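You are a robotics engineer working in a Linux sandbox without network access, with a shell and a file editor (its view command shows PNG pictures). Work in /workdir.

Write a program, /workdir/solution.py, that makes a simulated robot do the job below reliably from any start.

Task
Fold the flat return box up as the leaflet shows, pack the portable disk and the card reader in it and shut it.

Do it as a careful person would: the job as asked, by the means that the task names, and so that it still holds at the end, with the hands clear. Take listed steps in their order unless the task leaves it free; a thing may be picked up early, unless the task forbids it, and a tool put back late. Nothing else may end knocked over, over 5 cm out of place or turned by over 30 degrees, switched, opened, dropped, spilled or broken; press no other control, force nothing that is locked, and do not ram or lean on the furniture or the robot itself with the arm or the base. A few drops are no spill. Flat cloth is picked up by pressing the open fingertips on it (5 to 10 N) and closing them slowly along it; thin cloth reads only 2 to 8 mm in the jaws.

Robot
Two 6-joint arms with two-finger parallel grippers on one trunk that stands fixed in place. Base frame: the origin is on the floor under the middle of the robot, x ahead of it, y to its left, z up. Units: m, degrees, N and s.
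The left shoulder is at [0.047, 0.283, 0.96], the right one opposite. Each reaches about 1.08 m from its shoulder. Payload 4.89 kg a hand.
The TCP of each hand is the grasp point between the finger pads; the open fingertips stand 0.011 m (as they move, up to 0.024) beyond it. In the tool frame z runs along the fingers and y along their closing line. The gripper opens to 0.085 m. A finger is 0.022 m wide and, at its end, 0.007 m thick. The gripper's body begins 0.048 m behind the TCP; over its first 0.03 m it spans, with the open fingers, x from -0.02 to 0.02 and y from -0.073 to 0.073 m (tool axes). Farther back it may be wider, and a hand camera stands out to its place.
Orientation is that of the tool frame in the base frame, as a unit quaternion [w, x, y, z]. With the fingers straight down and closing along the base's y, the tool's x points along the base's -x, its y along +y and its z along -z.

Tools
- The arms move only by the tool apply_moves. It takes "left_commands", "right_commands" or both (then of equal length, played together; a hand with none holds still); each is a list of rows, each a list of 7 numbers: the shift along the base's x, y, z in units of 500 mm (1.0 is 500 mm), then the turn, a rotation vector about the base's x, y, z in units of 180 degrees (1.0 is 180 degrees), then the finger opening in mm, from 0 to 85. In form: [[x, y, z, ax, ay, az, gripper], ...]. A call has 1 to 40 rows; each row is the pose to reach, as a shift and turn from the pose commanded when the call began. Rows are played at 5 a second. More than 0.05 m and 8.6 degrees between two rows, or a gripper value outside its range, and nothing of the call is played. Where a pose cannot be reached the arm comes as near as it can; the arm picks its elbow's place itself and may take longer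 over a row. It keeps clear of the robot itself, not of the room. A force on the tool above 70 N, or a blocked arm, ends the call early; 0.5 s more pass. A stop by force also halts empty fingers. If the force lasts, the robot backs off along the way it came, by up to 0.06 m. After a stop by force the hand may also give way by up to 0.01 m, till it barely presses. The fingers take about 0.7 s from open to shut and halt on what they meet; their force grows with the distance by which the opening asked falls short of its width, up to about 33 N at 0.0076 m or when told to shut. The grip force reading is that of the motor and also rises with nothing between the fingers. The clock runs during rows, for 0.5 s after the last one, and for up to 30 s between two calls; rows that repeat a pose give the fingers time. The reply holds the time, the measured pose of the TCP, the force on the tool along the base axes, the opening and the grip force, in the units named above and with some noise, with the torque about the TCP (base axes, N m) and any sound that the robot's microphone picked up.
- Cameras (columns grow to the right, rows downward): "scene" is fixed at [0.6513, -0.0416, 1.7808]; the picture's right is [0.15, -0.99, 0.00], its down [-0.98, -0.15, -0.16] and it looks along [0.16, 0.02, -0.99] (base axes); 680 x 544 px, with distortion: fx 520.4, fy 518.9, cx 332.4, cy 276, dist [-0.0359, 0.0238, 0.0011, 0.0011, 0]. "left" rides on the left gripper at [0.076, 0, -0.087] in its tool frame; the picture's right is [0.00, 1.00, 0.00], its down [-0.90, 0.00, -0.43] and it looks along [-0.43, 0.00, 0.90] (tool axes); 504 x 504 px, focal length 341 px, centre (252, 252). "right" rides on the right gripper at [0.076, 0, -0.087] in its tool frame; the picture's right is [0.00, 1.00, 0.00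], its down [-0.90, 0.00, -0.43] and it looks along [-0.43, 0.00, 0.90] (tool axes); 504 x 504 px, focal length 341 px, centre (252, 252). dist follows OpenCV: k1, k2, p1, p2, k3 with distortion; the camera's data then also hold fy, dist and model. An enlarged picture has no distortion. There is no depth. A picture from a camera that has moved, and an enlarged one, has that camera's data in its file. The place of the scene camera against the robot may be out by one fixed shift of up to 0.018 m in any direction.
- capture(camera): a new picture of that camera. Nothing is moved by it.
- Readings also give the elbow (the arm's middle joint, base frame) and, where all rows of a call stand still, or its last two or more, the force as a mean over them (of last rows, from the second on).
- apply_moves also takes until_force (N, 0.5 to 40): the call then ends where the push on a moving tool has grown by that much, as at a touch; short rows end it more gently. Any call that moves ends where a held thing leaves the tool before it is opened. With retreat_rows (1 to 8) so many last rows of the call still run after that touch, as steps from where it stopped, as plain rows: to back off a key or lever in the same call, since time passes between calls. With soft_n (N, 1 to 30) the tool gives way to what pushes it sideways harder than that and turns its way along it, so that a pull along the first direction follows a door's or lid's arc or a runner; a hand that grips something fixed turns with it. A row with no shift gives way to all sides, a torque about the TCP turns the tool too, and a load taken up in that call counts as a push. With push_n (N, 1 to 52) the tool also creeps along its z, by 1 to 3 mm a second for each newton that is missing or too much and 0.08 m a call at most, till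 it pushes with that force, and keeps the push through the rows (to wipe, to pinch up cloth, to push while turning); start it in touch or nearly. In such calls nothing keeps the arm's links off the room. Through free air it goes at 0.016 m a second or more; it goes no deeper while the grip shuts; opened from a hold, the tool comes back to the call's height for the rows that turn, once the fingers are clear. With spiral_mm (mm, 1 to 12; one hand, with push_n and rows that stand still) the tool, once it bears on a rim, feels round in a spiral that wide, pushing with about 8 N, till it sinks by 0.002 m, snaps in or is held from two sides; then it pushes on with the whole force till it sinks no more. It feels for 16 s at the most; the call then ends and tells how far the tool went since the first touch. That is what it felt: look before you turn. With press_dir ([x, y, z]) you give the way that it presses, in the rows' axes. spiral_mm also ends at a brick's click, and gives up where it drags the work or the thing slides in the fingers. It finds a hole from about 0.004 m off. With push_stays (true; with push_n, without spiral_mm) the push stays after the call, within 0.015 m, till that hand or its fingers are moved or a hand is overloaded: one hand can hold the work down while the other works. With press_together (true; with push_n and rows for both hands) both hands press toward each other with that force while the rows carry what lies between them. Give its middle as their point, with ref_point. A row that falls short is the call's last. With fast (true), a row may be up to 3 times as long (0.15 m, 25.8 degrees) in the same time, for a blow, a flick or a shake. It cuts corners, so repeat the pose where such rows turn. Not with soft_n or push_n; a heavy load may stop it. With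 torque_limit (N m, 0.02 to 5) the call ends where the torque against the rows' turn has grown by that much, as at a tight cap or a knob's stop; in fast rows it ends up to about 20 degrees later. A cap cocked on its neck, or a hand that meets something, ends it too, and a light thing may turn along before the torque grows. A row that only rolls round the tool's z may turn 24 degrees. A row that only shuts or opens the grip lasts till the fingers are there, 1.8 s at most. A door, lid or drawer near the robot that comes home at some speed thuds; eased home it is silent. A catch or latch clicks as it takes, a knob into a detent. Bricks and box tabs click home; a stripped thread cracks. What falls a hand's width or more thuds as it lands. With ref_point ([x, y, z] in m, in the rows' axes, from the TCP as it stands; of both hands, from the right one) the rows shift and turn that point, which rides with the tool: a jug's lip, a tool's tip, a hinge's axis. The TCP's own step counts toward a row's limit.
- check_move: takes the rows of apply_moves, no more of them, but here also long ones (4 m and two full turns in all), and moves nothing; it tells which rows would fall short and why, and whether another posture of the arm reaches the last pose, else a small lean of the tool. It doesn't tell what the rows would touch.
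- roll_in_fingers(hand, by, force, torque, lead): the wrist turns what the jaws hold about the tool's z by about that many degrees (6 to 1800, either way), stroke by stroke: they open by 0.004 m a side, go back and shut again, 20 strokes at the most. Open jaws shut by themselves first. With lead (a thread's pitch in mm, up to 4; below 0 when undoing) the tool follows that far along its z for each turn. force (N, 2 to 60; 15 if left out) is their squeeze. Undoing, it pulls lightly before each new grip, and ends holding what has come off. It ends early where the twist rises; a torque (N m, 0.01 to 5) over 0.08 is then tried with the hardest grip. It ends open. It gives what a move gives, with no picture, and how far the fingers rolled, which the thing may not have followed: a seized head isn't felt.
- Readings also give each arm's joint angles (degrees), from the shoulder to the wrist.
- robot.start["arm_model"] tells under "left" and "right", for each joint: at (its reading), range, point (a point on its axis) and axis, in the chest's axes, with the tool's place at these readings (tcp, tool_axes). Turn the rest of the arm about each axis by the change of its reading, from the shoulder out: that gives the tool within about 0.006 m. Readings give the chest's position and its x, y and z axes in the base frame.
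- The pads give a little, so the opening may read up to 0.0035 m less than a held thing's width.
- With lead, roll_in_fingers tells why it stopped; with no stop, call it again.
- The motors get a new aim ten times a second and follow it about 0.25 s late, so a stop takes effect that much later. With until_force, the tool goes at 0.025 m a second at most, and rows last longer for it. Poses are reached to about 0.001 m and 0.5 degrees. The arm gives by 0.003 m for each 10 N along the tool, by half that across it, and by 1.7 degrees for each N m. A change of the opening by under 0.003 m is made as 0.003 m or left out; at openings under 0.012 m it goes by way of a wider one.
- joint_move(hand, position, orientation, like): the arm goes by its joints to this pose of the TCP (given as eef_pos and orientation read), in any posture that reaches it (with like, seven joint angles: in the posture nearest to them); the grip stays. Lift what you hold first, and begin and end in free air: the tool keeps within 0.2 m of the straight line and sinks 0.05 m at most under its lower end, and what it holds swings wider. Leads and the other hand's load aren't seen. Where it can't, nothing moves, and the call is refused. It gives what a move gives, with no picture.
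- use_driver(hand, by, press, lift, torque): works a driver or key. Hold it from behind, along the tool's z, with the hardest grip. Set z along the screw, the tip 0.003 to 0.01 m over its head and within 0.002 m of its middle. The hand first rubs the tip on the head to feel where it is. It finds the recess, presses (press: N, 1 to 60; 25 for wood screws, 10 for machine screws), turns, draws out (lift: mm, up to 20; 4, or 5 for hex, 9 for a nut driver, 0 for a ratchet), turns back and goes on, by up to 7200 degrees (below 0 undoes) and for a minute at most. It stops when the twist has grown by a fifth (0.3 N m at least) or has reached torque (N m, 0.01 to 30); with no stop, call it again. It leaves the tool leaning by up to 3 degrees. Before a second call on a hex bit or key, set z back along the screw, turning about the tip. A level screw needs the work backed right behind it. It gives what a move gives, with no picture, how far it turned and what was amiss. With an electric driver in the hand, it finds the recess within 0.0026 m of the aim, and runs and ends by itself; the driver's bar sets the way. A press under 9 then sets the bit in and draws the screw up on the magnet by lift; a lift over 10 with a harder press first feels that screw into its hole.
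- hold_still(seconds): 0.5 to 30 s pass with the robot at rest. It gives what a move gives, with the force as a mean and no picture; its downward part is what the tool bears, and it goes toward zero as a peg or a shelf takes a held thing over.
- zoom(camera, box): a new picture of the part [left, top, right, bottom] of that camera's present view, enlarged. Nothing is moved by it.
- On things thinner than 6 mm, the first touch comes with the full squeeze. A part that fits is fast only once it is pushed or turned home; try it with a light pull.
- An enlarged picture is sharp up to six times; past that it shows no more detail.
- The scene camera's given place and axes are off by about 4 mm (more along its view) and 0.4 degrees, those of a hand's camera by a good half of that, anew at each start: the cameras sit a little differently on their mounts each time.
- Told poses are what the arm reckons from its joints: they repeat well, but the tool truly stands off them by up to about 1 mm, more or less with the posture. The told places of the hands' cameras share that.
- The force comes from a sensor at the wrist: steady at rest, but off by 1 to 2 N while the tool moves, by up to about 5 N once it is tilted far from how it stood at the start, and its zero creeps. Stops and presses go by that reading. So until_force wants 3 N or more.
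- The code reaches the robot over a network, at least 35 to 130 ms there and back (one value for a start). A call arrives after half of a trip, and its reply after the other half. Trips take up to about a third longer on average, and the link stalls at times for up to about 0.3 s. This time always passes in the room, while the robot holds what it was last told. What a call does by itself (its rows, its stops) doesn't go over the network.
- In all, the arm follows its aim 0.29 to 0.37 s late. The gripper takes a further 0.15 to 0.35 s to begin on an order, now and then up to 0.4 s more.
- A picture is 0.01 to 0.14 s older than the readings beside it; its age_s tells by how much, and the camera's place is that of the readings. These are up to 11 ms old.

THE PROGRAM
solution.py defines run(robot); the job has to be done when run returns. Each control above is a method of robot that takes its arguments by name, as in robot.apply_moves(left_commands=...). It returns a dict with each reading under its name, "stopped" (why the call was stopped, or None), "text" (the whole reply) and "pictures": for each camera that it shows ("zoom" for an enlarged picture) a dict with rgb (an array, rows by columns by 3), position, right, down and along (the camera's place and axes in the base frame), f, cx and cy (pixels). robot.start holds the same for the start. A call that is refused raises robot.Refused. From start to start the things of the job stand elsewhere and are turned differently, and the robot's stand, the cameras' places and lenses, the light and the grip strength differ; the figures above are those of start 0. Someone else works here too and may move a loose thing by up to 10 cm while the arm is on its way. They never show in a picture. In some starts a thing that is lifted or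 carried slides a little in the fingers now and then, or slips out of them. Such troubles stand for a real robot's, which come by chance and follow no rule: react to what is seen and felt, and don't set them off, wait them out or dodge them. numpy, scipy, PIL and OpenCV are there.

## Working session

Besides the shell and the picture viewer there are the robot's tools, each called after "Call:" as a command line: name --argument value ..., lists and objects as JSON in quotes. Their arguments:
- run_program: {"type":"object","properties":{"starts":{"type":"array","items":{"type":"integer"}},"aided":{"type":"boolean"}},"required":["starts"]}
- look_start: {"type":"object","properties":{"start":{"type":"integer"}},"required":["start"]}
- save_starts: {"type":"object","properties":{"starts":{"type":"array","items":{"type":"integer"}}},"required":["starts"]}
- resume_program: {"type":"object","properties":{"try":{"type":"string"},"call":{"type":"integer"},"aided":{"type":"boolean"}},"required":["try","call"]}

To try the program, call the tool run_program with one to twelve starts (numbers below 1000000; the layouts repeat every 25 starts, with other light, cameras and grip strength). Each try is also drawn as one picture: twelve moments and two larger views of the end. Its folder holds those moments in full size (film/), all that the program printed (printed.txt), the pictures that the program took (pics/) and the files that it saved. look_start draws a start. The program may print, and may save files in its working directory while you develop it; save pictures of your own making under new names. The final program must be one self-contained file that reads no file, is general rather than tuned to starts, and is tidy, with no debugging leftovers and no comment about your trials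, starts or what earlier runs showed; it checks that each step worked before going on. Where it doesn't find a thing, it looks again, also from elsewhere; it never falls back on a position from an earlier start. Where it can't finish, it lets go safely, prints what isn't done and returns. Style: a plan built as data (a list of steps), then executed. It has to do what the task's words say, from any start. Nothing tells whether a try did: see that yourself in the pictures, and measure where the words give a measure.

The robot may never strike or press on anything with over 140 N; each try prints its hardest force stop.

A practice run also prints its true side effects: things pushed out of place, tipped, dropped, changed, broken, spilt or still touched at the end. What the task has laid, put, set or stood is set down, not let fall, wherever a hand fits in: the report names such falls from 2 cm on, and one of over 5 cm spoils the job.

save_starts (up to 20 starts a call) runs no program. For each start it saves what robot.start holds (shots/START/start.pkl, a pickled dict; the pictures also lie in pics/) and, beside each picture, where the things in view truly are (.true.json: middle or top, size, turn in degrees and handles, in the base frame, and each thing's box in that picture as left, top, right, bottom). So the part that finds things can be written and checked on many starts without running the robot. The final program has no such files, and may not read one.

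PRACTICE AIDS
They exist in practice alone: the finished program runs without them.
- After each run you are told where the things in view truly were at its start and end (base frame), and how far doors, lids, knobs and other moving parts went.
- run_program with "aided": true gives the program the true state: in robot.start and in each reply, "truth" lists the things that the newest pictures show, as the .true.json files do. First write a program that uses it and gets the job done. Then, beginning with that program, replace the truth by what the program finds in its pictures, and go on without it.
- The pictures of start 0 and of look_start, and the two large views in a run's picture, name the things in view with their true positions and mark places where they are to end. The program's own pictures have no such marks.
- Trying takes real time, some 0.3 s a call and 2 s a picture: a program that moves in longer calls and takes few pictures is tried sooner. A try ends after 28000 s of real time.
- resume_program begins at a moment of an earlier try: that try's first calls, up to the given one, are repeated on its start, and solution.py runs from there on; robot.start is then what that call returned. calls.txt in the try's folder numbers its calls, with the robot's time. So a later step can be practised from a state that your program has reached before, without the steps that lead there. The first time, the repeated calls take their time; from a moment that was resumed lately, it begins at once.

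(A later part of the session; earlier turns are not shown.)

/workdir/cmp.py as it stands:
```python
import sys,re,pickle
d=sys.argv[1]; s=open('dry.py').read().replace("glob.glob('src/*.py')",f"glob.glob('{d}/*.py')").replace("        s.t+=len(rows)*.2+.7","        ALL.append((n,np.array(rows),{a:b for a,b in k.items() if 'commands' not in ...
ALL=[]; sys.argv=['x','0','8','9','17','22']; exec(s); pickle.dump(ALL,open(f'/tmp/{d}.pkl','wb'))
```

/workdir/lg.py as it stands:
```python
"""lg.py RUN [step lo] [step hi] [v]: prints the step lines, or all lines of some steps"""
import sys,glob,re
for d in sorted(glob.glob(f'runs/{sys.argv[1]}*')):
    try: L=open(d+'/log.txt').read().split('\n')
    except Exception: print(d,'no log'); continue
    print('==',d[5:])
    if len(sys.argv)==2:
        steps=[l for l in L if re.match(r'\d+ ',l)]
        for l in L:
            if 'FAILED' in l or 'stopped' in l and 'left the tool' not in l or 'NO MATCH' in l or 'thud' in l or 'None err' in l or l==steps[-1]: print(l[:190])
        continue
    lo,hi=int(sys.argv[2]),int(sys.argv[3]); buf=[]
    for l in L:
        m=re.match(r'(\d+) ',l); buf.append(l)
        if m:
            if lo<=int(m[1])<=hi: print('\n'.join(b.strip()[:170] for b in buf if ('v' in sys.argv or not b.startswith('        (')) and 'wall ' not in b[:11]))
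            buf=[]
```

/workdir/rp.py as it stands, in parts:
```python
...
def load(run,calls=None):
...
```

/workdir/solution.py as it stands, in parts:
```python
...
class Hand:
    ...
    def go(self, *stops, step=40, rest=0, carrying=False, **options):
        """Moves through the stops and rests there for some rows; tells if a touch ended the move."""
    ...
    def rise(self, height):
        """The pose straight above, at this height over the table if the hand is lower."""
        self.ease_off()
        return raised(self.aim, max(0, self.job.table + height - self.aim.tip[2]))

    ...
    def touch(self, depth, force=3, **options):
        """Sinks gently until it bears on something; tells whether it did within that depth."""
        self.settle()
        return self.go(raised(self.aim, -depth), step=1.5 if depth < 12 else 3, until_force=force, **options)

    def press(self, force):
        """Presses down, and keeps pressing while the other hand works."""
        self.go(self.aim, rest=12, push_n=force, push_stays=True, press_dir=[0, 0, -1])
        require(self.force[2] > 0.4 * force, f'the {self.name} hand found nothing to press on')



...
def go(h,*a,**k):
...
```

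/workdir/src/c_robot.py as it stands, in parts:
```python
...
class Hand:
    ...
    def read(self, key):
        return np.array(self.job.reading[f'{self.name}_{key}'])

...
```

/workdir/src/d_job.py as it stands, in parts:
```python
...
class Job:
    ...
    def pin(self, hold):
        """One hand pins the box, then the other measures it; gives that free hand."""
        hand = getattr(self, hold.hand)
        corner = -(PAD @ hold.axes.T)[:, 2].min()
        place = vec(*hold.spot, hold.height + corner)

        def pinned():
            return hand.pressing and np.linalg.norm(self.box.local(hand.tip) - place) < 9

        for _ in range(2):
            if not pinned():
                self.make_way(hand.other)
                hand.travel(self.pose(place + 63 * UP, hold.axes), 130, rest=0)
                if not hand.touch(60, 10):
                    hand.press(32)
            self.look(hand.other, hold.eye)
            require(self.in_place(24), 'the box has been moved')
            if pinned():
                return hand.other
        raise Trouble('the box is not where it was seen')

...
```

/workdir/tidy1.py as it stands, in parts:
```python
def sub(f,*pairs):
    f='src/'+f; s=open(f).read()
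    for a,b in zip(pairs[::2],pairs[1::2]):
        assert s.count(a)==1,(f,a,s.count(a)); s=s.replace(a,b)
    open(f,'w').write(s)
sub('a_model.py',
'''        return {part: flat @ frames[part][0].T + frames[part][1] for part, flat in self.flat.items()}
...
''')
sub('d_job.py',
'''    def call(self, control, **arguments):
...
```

```bash
cd /workdir && sed -i "s/^d=sys.argv\[1\]/DIR=d=sys.argv[1]/; s#/tmp/{d}.pkl#/tmp/{DIR}.pkl#" cmp.py && (python3 cmp.py src_pre; python3 cmp.py src) 2>&1 | grep -v "start\|slide" | cut -c1-200; cat > cmp2.py <<'E'
import pickle,numpy as np
a,b=(pickle.load(open(f'/tmp/{d}.pkl','rb')) for d in('src_pre','src'))
print(len(a),len(b),all(x[0]==y[0] and x[2]==y[2] and x[1].shape==y[1].shape and np.allclose(x[1],y[1],atol=1e-7) for x,y in zip(a,b)))
import glob
out=[]
for D in('src_pre','src'):
    G={}; exec(''.join(open(f).read() for f in sorted(glob.glob(D+'/*.py'))),G); r=[]
    for s in (0,8):
        d=pickle.load(open(f'shots/{s}/start.pkl','rb')); v=G['View']('scene',d['pictures']['scene'],{'scene':np.zeros(6)})
        box=G['Thing']('box','card',G['blank_panels'](),3); box.floor=740; sc,box.pose=G['search'](v,box,G['ALL_YAWS']); f=G['fit']([v],box,calibrate=True); r+=[sc,*box.pose,f.share,*G['table_corner']([v],740)]
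        for it in (G['Item']('a','navy',96,52,16),G['Item']('b','white',80,44,17)):
            it.floor=740; sc,p=G['search'](v,it,G['HALF_YAWS']); r+=[sc,*p]
    out.append(r)
print(np.allclose(*out),np.round(out[1][:15],2))
E
python3 cmp2.py 2>&1 | cut -c1-200; awk 'length>100{print FILENAME": "FNR": "length}' src/*.py; python3 -m pyflakes --version 2>&1 | head -1
```

```text
1234 1234 True
True [ 8.7000e-01  8.2447e+02  1.3308e+02 -1.4470e+01  9.9000e-01  6.6000e+02
 -2.9300e+02  8.5000e-01  7.4400e+02 -1.4000e+02 -5.0000e+01  9.1000e-01
  9.6600e+02 -1.0100e+02  6.5000e+01]
python3.13: No module named pyflakes
```

```bash
cd /workdir && cat >> x1.py <<'E'
VAR={0:{'DROPS':[-62,-60]},5:{'DROPS':[-72,-80]},6:{'DROPS':[-48,-100]},1:{'DROPS':[-30,-70]},7:{'DROPS':[-66,-40]},8:{'JUMP':{14:(40,-70,0)}}}
E
python3 build.py extra=x1.py loud=0 stop=0
```

```text
(no output)
```

Call:
run_program --starts '[75,55,56,26,32,33]' --aided true

```text
start 75: the program ran to its end; ended at 824 s after 322 calls; force stops 0; side effects: portable disk was let fall 2 cm into its place; picture: runs/057_start75/film.png
truly, at the start (base frame, m): flat return box middle [0.816, 0.13, 0.741], turned -15.0 degrees; portable disk middle [0.735, -0.142, 0.748], turned -48.0 degrees; flat return box inside top [0.817, 0.132, 0.743], turned -15.0 degrees; card reader middle [0.958, -0.103, 0.748], turned 66.0 degrees; flat return box left back ear middle [0.728, 0.259, 0.741], turned to 0.0 degrees (shut 90.0, open 0.0); flat return box left lid wing middle [0.765, 0.355, 0.741], turned to 0.0 degrees (shut 90.0, open 0.0); flat return box left side middle [0.702, 0.16, 0.741], turned to -0.0 degrees (shut 90.0, open 0.0); flat return box back wall middle [0.843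, 0.23, 0.741], turned to -0.0 degrees (shut 90.0, open 0.0); flat return box lid middle [0.868, 0.325, 0.741], turned to 0.0 degrees (shut 90.0, open 0.0); flat return box left front ear middle [0.676, 0.061, 0.741], turned to -0.0 degrees (shut 90.0, open 0.0); flat return box lid flap middle [0.891, 0.415, 0.741], turned to 0.0 degrees (shut 90.0, open 0.0); flat return box inner wall middle [0.775, -0.027, 0.741], turned to -0.0 degrees (shut 90.0, open 0.0)
truly, at the end (base frame, m): flat return box middle [0.769, 0.123, 0.741], turned 0.0 degrees; portable disk middle [0.817, 0.147, 0.751], turned -88.0 degrees; flat return box inside top [0.769, 0.125, 0.743], turned 0.0 degrees; card reader middle [0.748, 0.102, 0.751], turned 90.0 degrees; laser pickup middle [0.728, 0.75, 0.745], turned -80.0 degrees; flat return box left back ear middle [0.707, 0.197, 0.768], turned to 89.5 degrees (shut 90.0, open 0.0); flat return box left front ear middle [0.707, 0.05, 0.768], turned to 89.6 degrees (shut 90.0, open 0.0); flat return box wall top middle [0.769, 0.05, 0.795], turned to 85.6 degrees (shut 90.0, open 0.0); flat return box back wall middle [0.769, 0.201, 0.768], turned to 88.6 degrees (shut 90.0, open 0.0); spindle platter middle [0.828, 0.73, 0.745], turned -90.0 degrees; flat return box front wall middle [0.769, 0.047, 0.768], turned to 89.5 degrees (shut 90.0, open 0.0); flat return box inner wall middle [0.769, 0.054, 0.769], turned to 93.6 degrees (shut 90.0, open 0.0); flat return box lid flap middle [0.769, 0.058, 0.773], turned to 88.6 degrees (shut 90.0, open 0.0); flat return box left lid wing middle [0.681, 0.126, 0.774], turned to 88.1 degrees (shut 90.0, open 0.0)
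truly, parts that move: flat return box left back ear turns from 90 (shut) to 0 (open) degrees: 0 at the start, -78.8 to 90.1 on the way, 89.5 at the end; flat return box left lid wing turns from 90 (shut) to 0 (open) degrees: 0 at the start, 0 to 168.3 on the way, 88.1 at the end; flat return box left side turns from 90 (shut) to 0 (open) degrees: -0 at the start, -0 to 161.8 on the way, 89.5 at the end; flat return box back wall turns from 90 (shut) to 0 (open) degrees: -0 at the start, -1 to 90.5 on the way, 88.6 at the end; flat return box lid turns from 90 (shut) to 0 (open) degrees: 0 at the start, -0.6 to 91.3 on the way, 91.3 at the end; flat return box left front ear turns from 90 (shut) to 0 (open) degrees: -0 at the start, -78.8 to 90.1 on the way, 89.6 at the end; flat return box lid flap turns from 90 (shut) to 0 (open) degrees: 0 at the start, 0 to 128 on the way, 88.6 at the end; flat return box inner wall turns from 90 (shut) to 0 (open) degrees: -0 at the start, -0.1 to 125.6 on the way, 93.6 at the end
Could not pack the portable disk: the portable disk slipped out.
Could not pack the card reader: the card reader slipped out.
Could not pack the card reader: the card reader leaves no room for the flap.
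Done.

start 55: the program ran to its end; ended at 777 s after 305 calls; force stops 0; side effects: none; picture: runs/057_start55/film.png
truly, at the start (base frame, m): flat return box middle [0.839, 0.11, 0.741], turned 26.0 degrees; portable disk middle [0.703, -0.127, 0.748], turned -49.0 degrees; flat return box inside top [0.838, 0.112, 0.743], turned 26.0 degrees; card reader middle [0.882, -0.159, 0.748], turned -65.0 degrees; flat return box left lid wing middle [0.653, 0.247, 0.741], turned to 0.0 degrees (shut 90.0, open 0.0); flat return box lid flap middle [0.71, 0.375, 0.741], turned to 0.0 degrees (shut 90.0, open 0.0); flat return box left back ear middle [0.688, 0.151, 0.741], turned to 0.0 degrees (shut 90.0, open 0.0); flat return box lid middle [0.751, 0.291, 0.741], turned to 0.0 degrees (shut 90.0, open 0.0); flat return box back wall middle [0.794, 0.203, 0.741], turned to -0.0 degrees (shut 90.0, open 0.0); flat return box right lid wing middle [0.846, 0.341, 0.741], turned to 0.0 degrees (shut 90.0, open 0.0); flat return box left side middle [0.732, 0.058, 0.741], turned to -0.0 degrees (shut 90.0, open 0.0); flat return box left front ear middle [0.777, -0.034, 0.741], turned to -0.0 degrees (shut 90.0, open 0.0); flat return box right back ear middle [0.9, 0.254, 0.741], turned to 0.0 degrees (shut 90.0, open 0.0)
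truly, at the end (base frame, m): flat return box middle [0.748, 0.123, 0.741], turned 1.0 degrees; portable disk middle [0.795, 0.132, 0.751], turned -88.0 degrees; flat return box inside top [0.748, 0.125, 0.743], turned 1.0 degrees; card reader middle [0.725, 0.126, 0.751], turned 92.0 degrees; flat return box left back ear middle [0.685, 0.196, 0.768], turned to 89.6 degrees (shut 90.0, open 0.0); flat return box left front ear middle [0.687, 0.049, 0.768], turned to 89.6 degrees (shut 90.0, open 0.0); flat return box wall top middle [0.749, 0.05, 0.795], turned to 87.9 degrees (shut 90.0, open 0.0); flat return box back wall middle [0.747, 0.2, 0.768], turned to 89.4 degrees (shut 90.0, open 0.0); flat return box front wall middle [0.75, 0.046, 0.768], turned to 89.5 degrees (shut 90.0, open 0.0); flat return box inner wall middle [0.749, 0.054, 0.769], turned to 91.3 degrees (shut 90.0, open 0.0); flat return box lid flap middle [0.749, 0.057, 0.77], turned to 88.7 degrees (shut 90.0, open 0.0); flat return box left lid wing middle [0.661, 0.125, 0.773], turned to 88.0 degrees (shut 90.0, open 0.0)
truly, parts that move: flat return box left lid wing turns from 90 (shut) to 0 (open) degrees: 0 at the start, 0 to 165.8 on the way, 88 at the end; flat return box lid flap turns from 90 (shut) to 0 (open) degrees: 0 at the start, 0 to 128.8 on the way, 88.7 at the end; flat return box left back ear turns from 90 (shut) to 0 (open) degrees: 0 at the start, -78.8 to 90.1 on the way, 89.6 at the end; flat return box lid turns from 90 (shut) to 0 (open) degrees: 0 at the start, -0.5 to 91.4 on the way, 91.4 at the end; flat return box back wall turns from 90 (shut) to 0 (open) degrees: -0 at the start, -1.2 to 90.5 on the way, 89.4 at the end; flat return box right lid wing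 turns from 90 (shut) to 0 (open) degrees: 0 at the start, 0 to 167 on the way, 88 at the end; flat return box left side turns from 90 (shut) to 0 (open) degrees: -0 at the start, -0 to 161.5 on the way, 89.6 at the end; flat return box left front ear turns from 90 (shut) to 0 (open) degrees: -0 at the start, -78.9 to 90.4 on the way, 89.6 at the end
Could not pack the portable disk: the portable disk slipped out.
Could not pack the card reader: the card reader slipped out.
Done.

start 56: the program ran to its end; ended at 903 s after 353 calls; force stops 0; side effects: portable disk was let fall 3 cm into its place; picture: runs/057_start56/film.png
truly, at the start (base frame, m): flat return box middle [0.74, 0.161, 0.741], turned 12.0 degrees; portable disk middle [0.684, -0.104, 0.748], turned -57.0 degrees; flat return box inside top [0.74, 0.163, 0.743], turned 12.0 degrees; card reader middle [0.814, -0.102, 0.748], turned -121.0 degrees; flat return box left back ear middle [0.603, 0.236, 0.741], turned to 0.0 degrees (shut 90.0, open 0.0); flat return box left lid wing middle [0.591, 0.337, 0.741], turned to 0.0 degrees (shut 90.0, open 0.0); flat return box left side middle [0.625, 0.135, 0.741], turned to 0.0 degrees (shut 90.0, open 0.0); flat return box back wall middle [0.718, 0.262, 0.741], turned to -0.0 degrees (shut 90.0, open 0.0); flat return box left front ear middle [0.647, 0.035, 0.741], turned to -0.0 degrees (shut 90.0, open 0.0); flat return box lid middle [0.697, 0.357, 0.741], turned to -0.0 degrees (shut 90.0, open 0.0); flat return box inner wall middle [0.775, 0.002, 0.741], turned to -0.0 degrees (shut 90.0, open 0.0); flat return box lid flap middle [0.676, 0.449, 0.741], turned to 0.0 degrees (shut 90.0, open 0.0); flat return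 box wall top middle [0.769, 0.031, 0.741], turned to -0.0 degrees (shut 90.0, open 0.0); flat return box front wall middle [0.763, 0.06, 0.741], turned to -0.0 degrees (shut 90.0, open 0.0); flat return box right lid wing middle [0.801, 0.384, 0.741], turned to 0.0 degrees (shut 90.0, open 0.0); flat return box right back ear middle [0.833, 0.287, 0.741], turned to 0.0 degrees (shut 90.0, open 0.0)
truly, at the end (base frame, m): flat return box middle [0.741, 0.125, 0.741], turned 1.0 degrees; portable disk middle [0.788, 0.126, 0.751], turned -84.0 degrees; flat return box inside top [0.741, 0.126, 0.743], turned 1.0 degrees; card reader middle [0.716, 0.127, 0.751], turned 90.0 degrees; laser pickup middle [0.678, 0.75, 0.745], turned -80.0 degrees; flat return box left back ear middle [0.678, 0.198, 0.768], turned to 89.6 degrees (shut 90.0, open 0.0); flat return box left front ear middle [0.68, 0.051, 0.768], turned to 89.6 degrees (shut 90.0, open 0.0); spindle platter middle [0.778, 0.73, 0.745], turned -90.0 degrees; flat return box wall top middle [0.742, 0.051, 0.795], turned to 86.9 degrees (shut 90.0, open 0.0); flat return box back wall middle [0.74, 0.202, 0.768], turned to 89.0 degrees (shut 90.0, open 0.0); flat return box front wall middle [0.742, 0.048, 0.768], turned to 89.5 degrees (shut 90.0, open 0.0); flat return box inner wall middle [0.742, 0.055, 0.769], turned to 92.3 degrees (shut 90.0, open 0.0); flat return box lid flap middle [0.742, 0.059, 0.774], turned to 89.4 degrees (shut 90.0, open 0.0); flat return box left lid wing middle [0.653, 0.126, 0.775], turned to 88.0 degrees (shut 90.0, open 0.0); flat return box left side middle [0.649, 0.124, 0.768], turned to 89.6 degrees (shut 90.0, open 0.0); flat return box right back ear middle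 [0.803, 0.199, 0.768], turned to 89.5 degrees (shut 90.0, open 0.0)
truly, parts that move: flat return box left back ear turns from 90 (shut) to 0 (open) degrees: 0 at the start, -78.9 to 90.1 on the way, 89.6 at the end; flat return box left lid wing turns from 90 (shut) to 0 (open) degrees: 0 at the start, 0 to 165 on the way, 88 at the end; flat return box left side turns from 90 (shut) to 0 (open) degrees: 0 at the start, 0 to 161.7 on the way, 89.6 at the end; flat return box back wall turns from 90 (shut) to 0 (open) degrees: -0 at the start, -1 to 90.5 on the way, 89 at the end; flat return box left front ear turns from 90 (shut) to 0 (open) degrees: -0 at the start, -78.9 to 90.3 on the way, 89.6 at the end; flat return box lid turns from 90 (shut) to 0 (open) degrees: -0 at the start, -0.2 to 90.5 on the way, 90.5 at the end; flat return box inner wall turns from 90 (shut) to 0 (open) degrees: -0 at the start, -0.3 to 125.3 on the way, 92.3 at the end; flat return box lid flap turns from 90 (shut) to 0 (open) degrees: 0 at the start, 0 to 128.7 on the way, 89.4 at the end
Could not pack the portable disk: the portable disk slipped out.
Could not pack the card reader: the card reader slipped out.
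Done.

start 26: the program ran to its end; ended at 800 s after 306 calls; force stops 0; side effects: portable disk was let fall 2 cm into its place; picture: runs/057_start26/film.png
truly, at the start (base frame, m): flat return box middle [0.786, 0.054, 0.741], turned -22.0 degrees; portable disk middle [0.771, -0.181, 0.748], turned -24.0 degrees; flat return box inside top [0.787, 0.055, 0.743], turned -22.0 degrees; card reader middle [0.995, -0.183, 0.748], turned -131.0 degrees; flat return box left side middle [0.677, 0.098, 0.741], turned to -0.0 degrees (shut 90.0, open 0.0); flat return box left back ear middle [0.715, 0.193, 0.741], turned to 0.0 degrees (shut 90.0, open 0.0); flat return box inner wall middle [0.725, -0.097, 0.741], turned to -0.0 degrees (shut 90.0, open 0.0); flat return box left front ear middle [0.638, 0.003, 0.741], turned to -0.0 degrees (shut 90.0, open 0.0); flat return box wall top middle [0.736, -0.07, 0.741], turned to -0.0 degrees (shut 90.0, open 0.0); flat return box left lid wing middle [0.763, 0.283, 0.741], turned to 0.0 degrees (shut 90.0, open 0.0); flat return box front wall middle [0.748, -0.042, 0.741], turned to -0.0 degrees (shut 90.0, open 0.0); flat return box right front ear middle [0.857, -0.086, 0.741], turned to -0.0 degrees (shut 90.0, open 0.0); flat return box back wall middle [0.825, 0.149, 0.741], turned to -0.0 degrees (shut 90.0, open 0.0)
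truly, at the end (base frame, m): flat return box middle [0.769, 0.123, 0.741], turned 0.0 degrees; portable disk middle [0.817, 0.127, 0.751], turned -83.0 degrees; flat return box inside top [0.769, 0.124, 0.743], turned 0.0 degrees; card reader middle [0.75, 0.107, 0.751], turned -88.0 degrees; flat return box left back ear middle [0.707, 0.196, 0.768], turned to 89.6 degrees (shut 90.0, open 0.0); flat return box left front ear middle [0.707, 0.049, 0.768], turned to 89.6 degrees (shut 90.0, open 0.0); flat return box wall top middle [0.769, 0.049, 0.795], turned to 86.4 degrees (shut 90.0, open 0.0); flat return box back wall middle [0.769, 0.199, 0.768], turned to 89.7 degrees (shut 90.0, open 0.0); spindle platter middle [0.828, 0.73, 0.745], turned -90.0 degrees; flat return box front wall middle [0.769, 0.046, 0.768], turned to 89.5 degrees (shut 90.0, open 0.0); flat return box inner wall middle [0.769, 0.053, 0.769], turned to 92.9 degrees (shut 90.0, open 0.0); flat return box lid flap middle [0.769, 0.056, 0.773], turned to 90.1 degrees (shut 90.0, open 0.0)
truly, parts that move: flat return box left side turns from 90 (shut) to 0 (open) degrees: -0 at the start, -0 to 161.7 on the way, 89.4 at the end; flat return box left back ear turns from 90 (shut) to 0 (open) degrees: 0 at the start, -78.9 to 90.1 on the way, 89.6 at the end; flat return box inner wall turns from 90 (shut) to 0 (open) degrees: -0 at the start, -0.3 to 125.9 on the way, 92.9 at the end; flat return box left front ear turns from 90 (shut) to 0 (open) degrees: -0 at the start, -78.8 to 90.1 on the way, 89.6 at the end; flat return box wall top turns from 90 (shut) to 0 (open) degrees: -0 at the start, -0 to 87.9 on the way, 86.4 at the end; flat return box left lid wing turns from 90 (shut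) to 0 (open) degrees: 0 at the start, 0 to 166.1 on the way, 88 at the end; flat return box front wall turns from 90 (shut) to 0 (open) degrees: -0 at the start, -0 to 90.5 on the way, 89.5 at the end; flat return box right front ear turns from 90 (shut) to 0 (open) degrees: -0 at the start, -78.3 to 90.5 on the way, 89.6 at the end
Could not pack the portable disk: the portable disk slipped out.
Could not pack the card reader: the card reader slipped out.
Done.

start 32: the program ran to its end; ended at 773 s after 308 calls; force stops 0; side effects: none; picture: runs/057_start32/film.png
truly, at the start (base frame, m): flat return box middle [0.826, 0.149, 0.741], turned -15.0 degrees; portable disk middle [0.833, -0.213, 0.748], turned 141.0 degrees; flat return box inside top [0.827, 0.151, 0.743], turned -15.0 degrees; card reader middle [0.96, -0.09, 0.748], turned 83.0 degrees; flat return box left back ear middle [0.738, 0.278, 0.741], turned to 0.0 degrees (shut 90.0, open 0.0); flat return box left side middle [0.712, 0.179, 0.741], turned to -0.0 degrees (shut 90.0, open 0.0); flat return box left lid wing middle [0.775, 0.374, 0.741], turned to 0.0 degrees (shut 90.0, open 0.0); flat return box back wall middle [0.852, 0.249, 0.741], turned to -0.0 degrees (shut 90.0, open 0.0); flat return box left front ear middle [0.686, 0.08, 0.741], turned to -0.0 degrees (shut 90.0, open 0.0); flat return box lid middle [0.877, 0.344, 0.741], turned to 0.0 degrees (shut 90.0, open 0.0); flat return box front wall middle [0.8, 0.049, 0.741], turned to -0.0 degrees (shut 90.0, open 0.0); flat return box lid flap middle [0.901, 0.434, 0.741], turned to 0.0 degrees (shut 90.0, open 0.0); flat return box wall top middle [0.792, 0.02, 0.741], turned to -0.0 degrees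 (shut 90.0, open 0.0); flat return box right back ear middle [0.966, 0.218, 0.741], turned to 0.0 degrees (shut 90.0, open 0.0); flat return box right lid wing middle [0.982, 0.319, 0.741], turned to 0.0 degrees (shut 90.0, open 0.0); flat return box inner wall middle [0.785, -0.008, 0.741], turned to -0.0 degrees (shut 90.0, open 0.0)
truly, at the end (base frame, m): flat return box middle [0.768, 0.121, 0.741], turned -1.0 degrees; portable disk middle [0.814, 0.127, 0.751], turned 95.0 degrees; flat return box inside top [0.768, 0.123, 0.743], turned -1.0 degrees; card reader middle [0.743, 0.12, 0.751], turned 89.0 degrees; flat return box left back ear middle [0.706, 0.196, 0.768], turned to 89.5 degrees (shut 90.0, open 0.0); flat return box left front ear middle [0.704, 0.049, 0.768], turned to 89.6 degrees (shut 90.0, open 0.0); flat return box wall top middle [0.767, 0.048, 0.795], turned to 86.1 degrees (shut 90.0, open 0.0); flat return box back wall middle [0.769, 0.199, 0.768], turned to 87.6 degrees (shut 90.0, open 0.0); flat return box front wall middle [0.767, 0.044, 0.768], turned to 89.5 degrees (shut 90.0, open 0.0); flat return box inner wall middle [0.767, 0.052, 0.769], turned to 93.1 degrees (shut 90.0, open 0.0); flat return box lid flap middle [0.767, 0.056, 0.772], turned to 87.0 degrees (shut 90.0, open 0.0); flat return box left lid wing middle [0.68, 0.126, 0.774], turned to 88.1 degrees (shut 90.0, open 0.0)
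truly, parts that move: flat return box left back ear turns from 90 (shut) to 0 (open) degrees: 0 at the start, -78.8 to 90.1 on the way, 89.5 at the end; flat return box left side turns from 90 (shut) to 0 (open) degrees: -0 at the start, -0 to 161.7 on the way, 89.8 at the end; flat return box left lid wing turns from 90 (shut) to 0 (open) degrees: 0 at the start, 0 to 166.4 on the way, 88.1 at the end; flat return box back wall turns from 90 (shut) to 0 (open) degrees: -0 at the start, -1.1 to 90.5 on the way, 87.6 at the end; flat return box left front ear turns from 90 (shut) to 0 (open) degrees: -0 at the start, -78.8 to 90.3 on the way, 89.6 at the end; flat return box lid turns from 90 (shut) to 0 (open) degrees: 0 at the start, -0.2 to 92.7 on the way, 92.7 at the end; flat return box front wall turns from 90 (shut) to 0 (open) degrees: -0 at the start, -0 to 90.6 on the way, 89.5 at the end; flat return box lid flap turns from 90 (shut) to 0 (open) degrees: 0 at the start, 0 to 127.1 on the way, 87 at the end
Could not pack the portable disk: the portable disk slipped out.
Could not pack the card reader: the card reader slipped out.
Done.

start 33: the program ran to its end; ended at 800 s after 307 calls; force stops 0; side effects: none; picture: runs/057_start33/film.png
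truly, at the start (base frame, m): flat return box middle [0.81, 0.241, 0.741], turned -148.0 degrees; portable disk middle [0.782, -0.096, 0.748], turned -90.0 degrees; flat return box inside top [0.811, 0.24, 0.743], turned -148.0 degrees; card reader middle [0.915, -0.113, 0.748], turned -31.0 degrees; flat return box right front ear middle [0.656, 0.265, 0.741], turned to -0.0 degrees (shut 90.0, open 0.0); flat return box inner wall middle [0.724, 0.379, 0.741], turned to -0.0 degrees (shut 90.0, open 0.0); flat return box wall top middle [0.74, 0.354, 0.741], turned to -0.0 degrees (shut 90.0, open 0.0); flat return box front wall middle [0.755, 0.329, 0.741], turned to -0.0 degrees (shut 90.0, open 0.0); flat return box right side middle [0.71, 0.178, 0.741], turned to -0.0 degrees (shut 90.0, open 0.0); flat return box left front ear middle [0.856, 0.391, 0.741], turned to -0.0 degrees (shut 90.0, open 0.0); flat return box right back ear middle [0.765, 0.092, 0.741], turned to 0.0 degrees (shut 90.0, open 0.0); flat return box left side middle [0.91, 0.304, 0.741], turned to -0.0 degrees (shut 90.0, open 0.0); flat return box back wall middle [0.865, 0.154, 0.741], turned to -0.0 degrees (shut 90.0, open 0.0); flat return box left back ear middle [0.965, 0.217, 0.741], turned to 0.0 degrees (shut 90.0, open 0.0); flat return box right lid wing middle [0.829, 0.011, 0.741], turned to 0.0 degrees (shut 90.0, open 0.0)
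truly, at the end (base frame, m): flat return box middle [0.768, 0.125, 0.741], turned 0.0 degrees; portable disk middle [0.817, 0.126, 0.751], turned -84.0 degrees; flat return box inside top [0.768, 0.127, 0.743], turned 0.0 degrees; card reader middle [0.745, 0.127, 0.751], turned 90.0 degrees; flat return box left back ear middle [0.705, 0.198, 0.768], turned to 89.9 degrees (shut 90.0, open 0.0); flat return box left front ear middle [0.706, 0.051, 0.768], turned to 89.6 degrees (shut 90.0, open 0.0); laser pickup middle [0.728, 0.8, 0.745], turned -80.0 degrees; flat return box wall top middle [0.768, 0.052, 0.795], turned to 86.7 degrees (shut 90.0, open 0.0); flat return box back wall middle [0.768, 0.201, 0.768], turned to 90.4 degrees (shut 90.0, open 0.0); flat return box front wall middle [0.768, 0.048, 0.768], turned to 89.5 degrees (shut 90.0, open 0.0); flat return box inner wall middle [0.768, 0.055, 0.769], turned to 92.5 degrees (shut 90.0, open 0.0); flat return box lid flap middle [0.768, 0.059, 0.772], turned to 90.6 degrees (shut 90.0, open 0.0); flat return box left lid wing middle [0.68, 0.126, 0.774], turned to 88.0 degrees (shut 90.0, open 0.0)
truly, parts that move: flat return box right front ear turns from 90 (shut) to 0 (open) degrees: -0 at the start, -77 to 90.6 on the way, 89.6 at the end; flat return box inner wall turns from 90 (shut) to 0 (open) degrees: -0 at the start, -0.2 to 125.6 on the way, 92.5 at the end; flat return box wall top turns from 90 (shut) to 0 (open) degrees: -0 at the start, -0 to 88.3 on the way, 86.7 at the end; flat return box front wall turns from 90 (shut) to 0 (open) degrees: -0 at the start, -0 to 90.5 on the way, 89.5 at the end; flat return box right side turns from 90 (shut) to 0 (open) degrees: -0 at the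 start, -0 to 160.8 on the way, 89.2 at the end; flat return box left front ear turns from 90 (shut) to 0 (open) degrees: -0 at the start, -78.8 to 90.2 on the way, 89.6 at the end; flat return box right back ear turns from 90 (shut) to 0 (open) degrees: 0 at the start, -72.2 to 90.1 on the way, 89.9 at the end; flat return box left side turns from 90 (shut) to 0 (open) degrees: -0 at the start, -0.1 to 161.8 on the way, 89.5 at the end
Could not raise the lid: the box is not to be seen.
Done.
```

```bash
cd /workdir; python3 lg.py 057_start33 14 14 v | cut -c1-170 | head -50; python3 lg.py 057_start75 15 17 v | cut -c1-150 | grep -v "travel l\|match l"
```

```text
== 057_start33
JUMP
(211) ease_off r [-41.1 229.7  31.8] F [-0.6  1.1 -0.9] gap 0.0
(212) travel r [ 0.2 14.8 72.3] F [-0.6  0.9 -0.5] gap 0.0
(213) touch r [ 0.5 15.3 27.9] F [0.2 2.  0.7] gap 0.0 touch
(214) travel l [ -1.  149.4 191.3] F [-0.9 -0.4 -0.8] gap 0.0
[215] NO MATCH l f 67 lw 88 rw 88 [805.3  51.9  -0.4] err [ 37.1 -67.5   1.2] | bw -2 fw 90 iw 92 lbe 88 lfe 90 ls 90 rbe 88 rfe 90 rlw 88 rs 89 wt 87
[216] NO MATCH l f 67 lw 88 rw 88 [805.3  51.9  -0.4] err [ 37.1 -67.5   1.2] | bw -2 fw 90 iw 92 lbe 88 lfe 90 ls 90 rbe 88 rfe 90 rlw 88 rs 89 wt 87
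[216] NO MATCH l f 67 lw 88 rw 88 [805.3  51.9  -0.4] err [ 37.1 -67.5   1.2] | bw -2 fw 90 iw 92 lbe 88 lfe 90 ls 90 rbe 88 rfe 90 rlw 88 rs 89 wt 87
flap 28..62
left wing 46..62
right wing 70..84
[216] NO MATCH l f 62 lw 62 rw 84 [759.   97.   -8.4] err [ -9.2 -22.4  -6.8] | bw -2 fw 90 iw 92 lbe 88 lfe 90 ls 90 rbe 88 rfe 90 rlw 88 rs 89 wt 87
(217) travel l [  0.2 105.3 189.5] F [-1.1 -0.3 -0.7] gap 0.0
[218] NO MATCH l f 62 lw 62 rw 84 [759.   97.   -8.4] err [ -9.4 -21.6  -6.7] | bw -2 fw 90 iw 92 lbe 88 lfe 90 ls 90 rbe 88 rfe 90 rlw 88 rs 89 wt 87
[219] NO MATCH l f 62 lw 62 rw 84 [759.   97.   -8.4] err [ -9.4 -21.6  -6.7] | bw -2 fw 90 iw 92 lbe 88 lfe 90 ls 90 rbe 88 rfe 90 rlw 88 rs 89 wt 87
[219] NO MATCH l f 62 lw 62 rw 84 [759.   97.   -8.4] err [ -9.4 -21.6  -6.7] | bw -2 fw 90 iw 92 lbe 88 lfe 90 ls 90 rbe 88 rfe 90 rlw 88 rs 89 wt 87
flap 24..58
left wing 76..82
right wing 50..72
[219] NO MATCH l f 58 lw 76 rw 72 [762.   88.   -4.4] err [ -6.4 -30.6  -2.7] | bw -2 fw 90 iw 92 lbe 88 lfe 90 ls 90 rbe 88 rfe 90 rlw 88 rs 89 wt 87
(220) travel l [ -0.3  59.6 190.1] F [-0.8 -0.3 -0.5] gap 0.0
[221] NO MATCH l f 58 lw 76 rw 72 [762.   88.   -4.4] err [ -6.6 -30.   -2.5] | bw -2 fw 90 iw 92 lbe 88 lfe 90 llw 88 ls 90 rbe 88 rfe 90 rs 89 wt 87
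[222] NO MATCH l f 58 lw 76 rw 72 [762.   88.   -4.4] err [ -6.6 -30.   -2.5] | bw -2 fw 90 iw 92 lbe 88 lfe 90 llw 88 ls 90 rbe 88 rfe 90 rs 89 wt 87
[222] NO MATCH l f 58 lw 76 rw 72 [762.   88.   -4.4] err [ -6.6 -30.   -2.5] | bw -2 fw 90 iw 92 lbe 88 lfe 90 llw 88 ls 90 rbe 88 rfe 90 rs 89 wt 87
flap 84..102
left wing 82..88
right wing 54..72
[222] NO MATCH l f 84 lw 82 rw 72 [762.   97.   -4.4] err [ -6.6 -21.   -2.5] | bw -2 fw 90 iw 92 lbe 88 lfe 90 llw 88 ls 90 rbe 88 rfe 90 rs 89 wt 87
(223) travel l [  0.6   0.1 190.3] F [-1.  -0.3 -0.7] gap 0.0
[224] NO MATCH l f 84 lw 82 rw 72 [762.   97.   -4.4] err [ -7.  -21.   -2.3] | bw -2 fw 90 iw 92 lbe 88 lfe 90 ls 90 rbe 88 rfe 90 rlw 88 rs 89 wt 87
[225] NO MATCH l f 84 lw 82 rw 72 [762.   97.   -4.4] err [ -7.  -21.   -2.3] | bw -2 fw 90 iw 92 lbe 88 lfe 90 ls 90 rbe 88 rfe 90 rlw 88 rs 89 wt 87
[225] NO MATCH l f 84 lw 82 rw 72 [762.   97.   -4.4] err [ -7.  -21.   -2.3] | bw -2 fw 90 iw 92 lbe 88 lfe 90 ls 90 rbe 88 rfe 90 rlw 88 rs 89 wt 87
flap 18..68
left wing 82..88
right wing 64..76
[225] NO MATCH l f 68 lw 82 rw 72 [765.  109.   -4.4] err [-4.  -9.  -2.3] | bw -2 fw 90 iw 92 lbe 88 lfe 90 ls 90 rbe 88 rfe 90 rlw 88 rs 89 wt 87
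14 raise the lid FAILED [225] Trouble('the box is not to be seen') line [1116, 1750, 776]
(226) travel l [-234.9  373.6  229.4] F [-1.1 -0.1 -0.2] gap 0.0
(227) travel r [-176.9 -384.6  229. ] F [ 0.  -0.3 -0.4] gap 0.0
(228) travel l [ -0.2  60.6 190.1] F [-0.7 -0.1 -0.3] gap 0.0
[229] match l f 61 lw 88 rw 89 [770.1 109.9  -3.4] err [ 0.1 -2.4  0.1] | fw 90 iw 92 lbe 88 lfe 90 llw 88 ls 90 rbe 88 rfe 90 rs 89 wt 87
(230) travel l [-91.2   0.6  23. ] F [-1.6 -0.1 -0.3] gap 44.0
(231) set_jaws l [-91.    0.6  23. ] F [-1.1 -0.3 -0.2] gap 2.8
(232) bring l [-96.5   7.2  23.2] F [-0.5 -0.4  0.1] gap 2.8
(233) set_jaws l [-90.8   0.9  23.2] F [-0.2 -0.3 -0.1] gap 36.1
(234) travel l [  0.3  59.9 189. ] F [-0.9 -0.1 -0.6] gap 0.0
[235] match l f 58 lw 87 rw 88 [766.  122.1   0.2] err [ 0.2 -2.4  0. ] | fw 90 iw 92 lbe 88 lfe 90 llw 88 ls 90 rbe 88 rfe 90 rs 89 wt 87
(236) travel l [-85.4 299.5 190.2] F [-0.7 -0.1  0. ] gap 0.0
(237) travel r [ 0.1 15.  71.6] F [-0.3  1.  -1.1] gap 0.0
== 057_start75
(222) ease_off r [-3.  14.2 34.5] F [-1.5 -0.6  0.2] gap 0.0
(223) travel r [ -65.1 -311.5  150.3] F [-2.3 -1.5  0.1] gap 0.0
[224] seen portable disk [ 734.8 -141.   -48.5] err [-0.2  1.  -0.5]
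(225) travel r [ -32.2 -261.6   41. ] F [-1.  -0.4 -0.3] gap 74.5
(227) take r [ -32.3 -261.7   19.6] F [-0.4 -0.2 -0.6] gap 74.5
(228) touch r [ -32.3 -261.8    1.7] F [-1.   0.1  0.1] gap 74.5
(229) set_jaws r [ -32.4 -261.9    1.9] F [-0.8 -0.   0.2] gap 52.0
DROP at [ 22.  -60.2  73.3]
(230) set_down r [ 21.8 -60.9 113.5] F [-1.4 -0.6  0. ] gap 85.3
(231) set_jaws r [ 21.8 -60.9 113.4] F [-0.8 -0.7 -0.6] gap 0.0
15 pack the portable disk FAILED [231] Trouble('the portable disk slipped out') line [1493, 1436, 24]
(233) travel r [-204.6 -384.4  230.4] F [-0.7 -0.2 -0.1] gap 0.0
(237) travel r [ -63.9 -315.9  150.6] F [-1.7 -1.3 -0.1] gap 0.0
[238] seen portable disk None err
(239) travel r [-204.7 -385.4  229.4] F [-0.2 -0.8  0.2] gap 0.0
(242) travel r [-33.7 -50.  150. ] F [-1.2 -1.1  0.1] gap 0.0
(244) travel r [  -1.4 -117.2  150.2] F [-1.8 -1.4 -0.1] gap 0.0
[245] seen portable disk [804.  70.   0.] err [ 14.   4. -89.] in box [ 35.7 -52.6  -0. ]
(246) travel r [ 35.9 -41.8  84.5] F [-1.2 -1.1 -0.1] gap 78.5
(247) touch r [ 36.1 -41.5  50.9] F [-1.  -0.7 -0.2] gap 78.5 touch
(248) set_jaws r [ 36.3 -41.8  51.4] F [-1.2 -0.3 -0.2] gap 52.0
(249) draw_in r [36.1 13.9 51.4] F [-0.8 -0.4 -0.3] gap 52.0
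(250) touch r [36.3 13.4 44.2] F [-1.6 -0.5 -0.1] gap 52.0 touch
(251) set_jaws r [36.3 13.9 44.6] F [-1.3 -0.4 -0.3] gap 61.2
(252) draw_in r [ 36.1  13.7 124.2] F [-1.2 -0.6 -0.8] gap 61.2
(253) travel r [-33.9 -49.8 150.3] F [-1.7 -1.4  0.4] gap 0.0
[254] match r bw 21 f 57 lw 88 lid 0 rw 87 [767.7 123.5  -0.2] err [-0.5  0.1 -0.4] | bw 23 fw 90 iw 94 lbe 88 lfe 90 llw 88 ls 90 lf 60 rbe 81 rs 89 
[254] seen portable disk [807. 151. -90.] err [1. 2. 0.] in box [39.2 27.6 -0. ]
15 he portable disk [254] 644s room 324 err [-0.5  0.1 -0.4] | bw 23 fw 90 iw 94 lbe 88 lfe 90 llw 88 ls 90 lf 60 rbe 81 rs 89 wt 86
(255) travel r [-6.1 28.2 29.6] F [-1.5 -0.8  0.1] gap 0.0
(256) touch r [-5.6 28.1  9.5] F [-1.8 -0.3  0.3] gap 0.0
(257) push_aside r [10.3 27.2  8.8] F [-1.5 -0.7 -0.1] gap 0.0
(258) push_aside r [ 2.6 26.7  8.6] F [-1.1 -0.8  0.2] gap 0.0
(259) travel r [-35.2 -48.5 150.4] F [-1.6 -1.3  0.1] gap 0.0
[260] match r bw 21 f 57 lw 88 lid 0 rw 87 [767.6 123.4  -0.2] err [-0.6 -0.  -0.4] | bw 23 fw 90 iw 94 lbe 88 lfe 90 llw 88 ls 90 lf 60 rbe 81 rs 89 
[260] seen portable disk [819. 151. -85.] err [3. 2. 3.] in box [51.3 27.8 -0. ]
16  beside the disk [260] 656s room 293 err [-0.6 -0.  -0.4] | bw 23 fw 90 iw 94 lbe 88 lfe 90 llw 88 ls 90 lf 60 rbe 81 rs 89 wt 86
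(261) travel r [ 159.4 -273.2  149.6] F [-1.3 -1.1  0.1] gap 0.0
[262] seen card reader [ 957.4 -102.2   65.4] err [-0.6  0.8 -0.6]
(263) travel r [ 191.  -223.1   42.2] F [-1.2 -0.5 -0.1] gap 66.5
(265) take r [ 191.3 -222.8   21.5] F [-1.3 -1.1  0.4] gap 66.5
(266) touch r [ 191.3 -222.9    2.5] F [-1.5 -1.   0.3] gap 66.5
(267) set_jaws r [ 191.4 -222.9    2.8] F [-1.9 -1.   0.1] gap 44.0
DROP at [-24.  -57.6  74.6]
(268) set_down r [-24.1 -57.7 114.3] F [-1.5 -0.4 -0.3] gap 85.3
(269) set_jaws r [-24.1 -57.7 114.2] F [-1.4 -0.2 -0.9] gap 0.0
17 pack the card reader FAILED [269] Trouble('the card reader slipped out') line [1493, 1436, 24]
(270) travel r [-206.  -384.3  229.9] F [-0.5  0.3  0.4] gap 0.0
(274) travel r [ 152.4 -275.5  149.5] F [-1.5 -1.   0.1] gap 0.0
[275] seen card reader None err
(276) travel r [-209.5 -384.1  230.6] F [-0.1 -0.5 -0.7] gap 0.0
(279) travel r [ 202.2 -280.4  150.1] F [-1.2 -1.1  0.4] gap 0.0
[280] seen card reader None err
(281) travel r [-34.5 -49.5 149.3] F [-1.6 -1.  -0.1] gap 0.0
(283) travel r [ -63.1 -102.4  150.9] F [-2.3 -1.5  0. ] gap 0.0
[284] seen card reader [747.  70. -60.] err [ 6. -1. 30.] in box [-22.8 -53.9   0. ]
(285) travel r [-22.2 -42.3  84.9] F [-1.3 -0.8  0.1] gap 76.5
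(286) touch r [-22.2 -42.5  32.8] F [-1.3 -0.1  0.2] gap 76.5
(287) set_jaws r [-22.3 -42.5  32. ] F [-1.3 -0.1  0.6] gap 44.0
(288) draw_in r [-22.7  14.1  32.2] F [-1.1 -0.8 -0.9] gap 44.0
(289) touch r [-22.5  14.   32.1] F [-0.7 -1.2  1. ] gap 44.0 touch
(290) set_jaws r [-22.5  14.   32.2] F [-0.8 -0.8 -0.3] gap 52.7
(291) draw_in r [-22.8  13.9 111.8] F [-1.5 -0.6 -0.6] gap 52.7
(292) travel r [-34.2 -49.1 150.4] F [-1.5 -1.1 -0.1] gap 0.0
[293] match r bw 21 f 54 lw 88 lid -0 rw 87 [767.7 123.5  -0.2] err [-0.5  0.1 -0.4] | bw 23 fw 90 iw 94 lbe 88 lfe 90 llw 88 ls 90 lf 60 rbe 81 rs 89
[293] seen card reader [747. 103. -85.] err [0. 1. 5.] in box [-20.6 -20.6   0. ]
17 pack the card reader FAILED [293] Trouble('the card reader leaves no room for the flap') line [1500, 24]
(294) travel r [-206.1 -383.4  229.4] F [-0.5 -0.3  0.3] gap 0.0
(298) travel r [-57.7 -69.9 150.1] F [-1.8 -0.8  0.3] gap 0.0
[299] seen card reader [747. 103. -90.] err [0. 1. 0.] in box [-22.8 -20.8   0. ]
(300) travel r [-34.2 -49.5 150. ] F [-1.5 -1.  -0.1] gap 0.0
[301] match r bw 21 f 53 lw 88 lid -0 rw 88 [767.8 123.7  -0.2] err [-0.4  0.3 -0.4] | bw 23 fw 90 iw 94 lbe 88 lfe 90 llw 88 ls 90 lf 60 rbe 81 rs 89
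[301] seen card reader [747. 106.  85.] err [ 0.  4. -5.] in box [-20.7 -17.7   0. ]
17  the card reader [301] 758s room 249 err [-0.4  0.3 -0.4] | bw 23 fw 90 iw 94 lbe 88 lfe 90 llw 88 ls 90 lf 60 rbe 81 rs 89 wt 86
```

View /workdir/runs/057_start56/film.png

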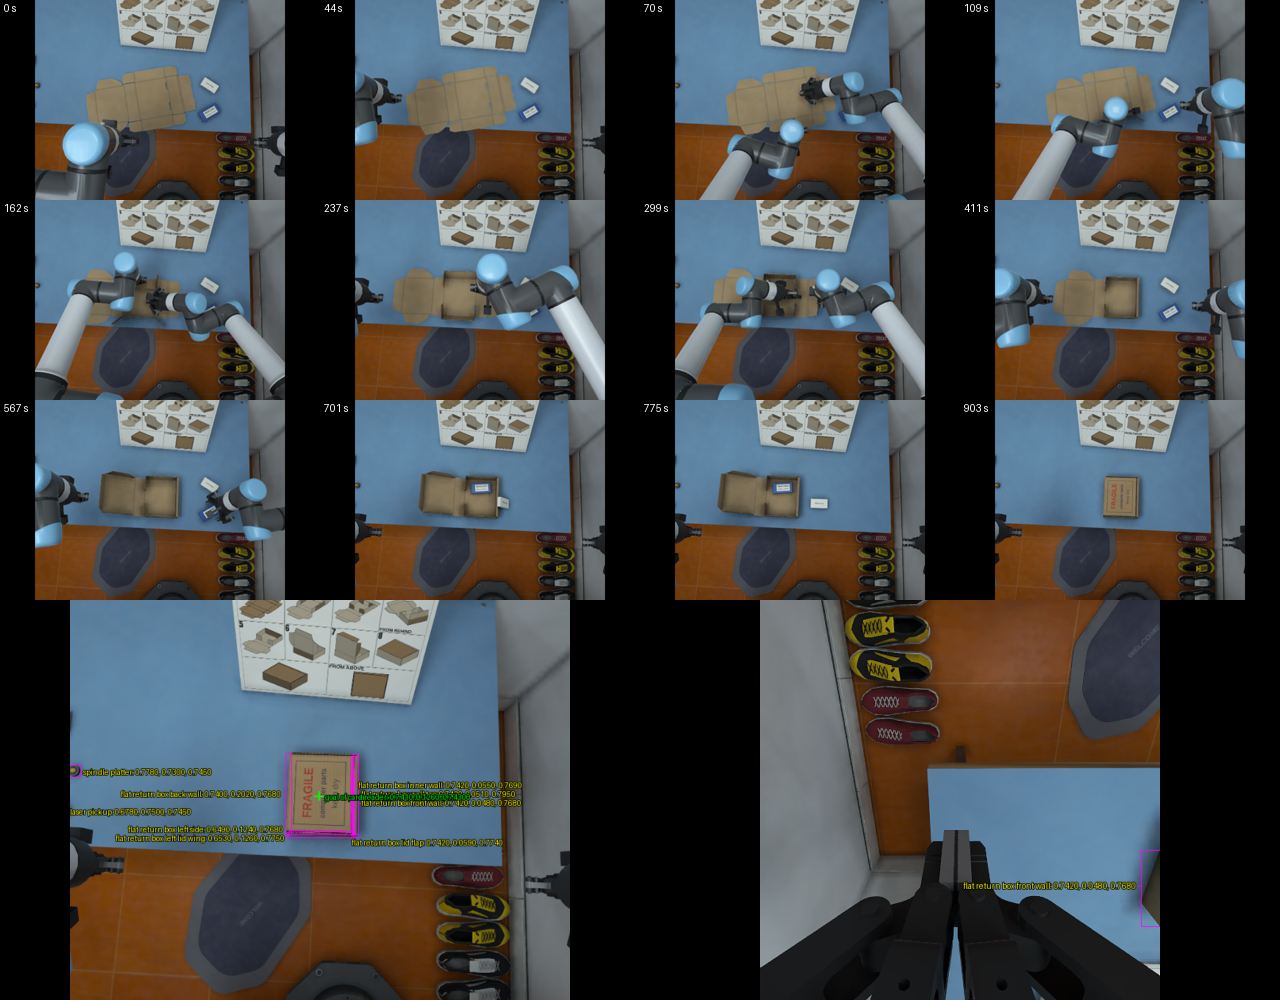

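```bash
cd /workdir && python3 - <<'E'
exec(open('tidy1.py').read().split("sub('a_model.py'")[0])
sub('d_job.py','''                if not hand.touch(60, 10):
                    hand.press(32)
''','''                if hand.touch(60, 10):
                    hand.go(hand.rise(110))
                else:
                    hand.press(32)
''')
E
python3 build.py final && rm -rf src_058 && cp -r src src_058 && wc -l solution.py && grep -n "open(\|pickle\|truth\|import \|print(" solution.py && python3 - <<'E'
import ast,re
s=open('/workdir/solution.py').read(); t=ast.parse(s)
names=[n.id for n in ast.walk(t) if isinstance(n,ast.Name) and isinstance(n.ctx,ast.Load)]+[n.attr for n in ast.walk(t) if isinstance(n,ast.Attribute)]
for n in ast.walk(t):
    if isinstance(n,(ast.FunctionDef,ast.ClassDef)) and n.name not in names and not n.name.startswith('__'): print('unused',n.name)
    if isinstance(n,ast.Name) and isinstance(n.ctx,ast.Store) and n.id not in names and n.id!='_': print('unused var',n.id,n.lineno)
print([i for i,m in enumerate(re.finditer(r'\n{4,}',s))])
E
```

```text
1570 solution.py
6:from collections import namedtuple
7:from itertools import product
8:from operator import itemgetter
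10:import cv2
11:import numpy as np
12:from scipy.spatial.transform import Rotation
793:                print(f'While backing off: {trouble}.')
1564:                print(f'Could not {step.name}: {trouble}.')
1567:            print('Not done:', '; '.join(left.name for left in PLAN[done:]) + '.')
1570:    print('Done.')
unused run
[0]
```

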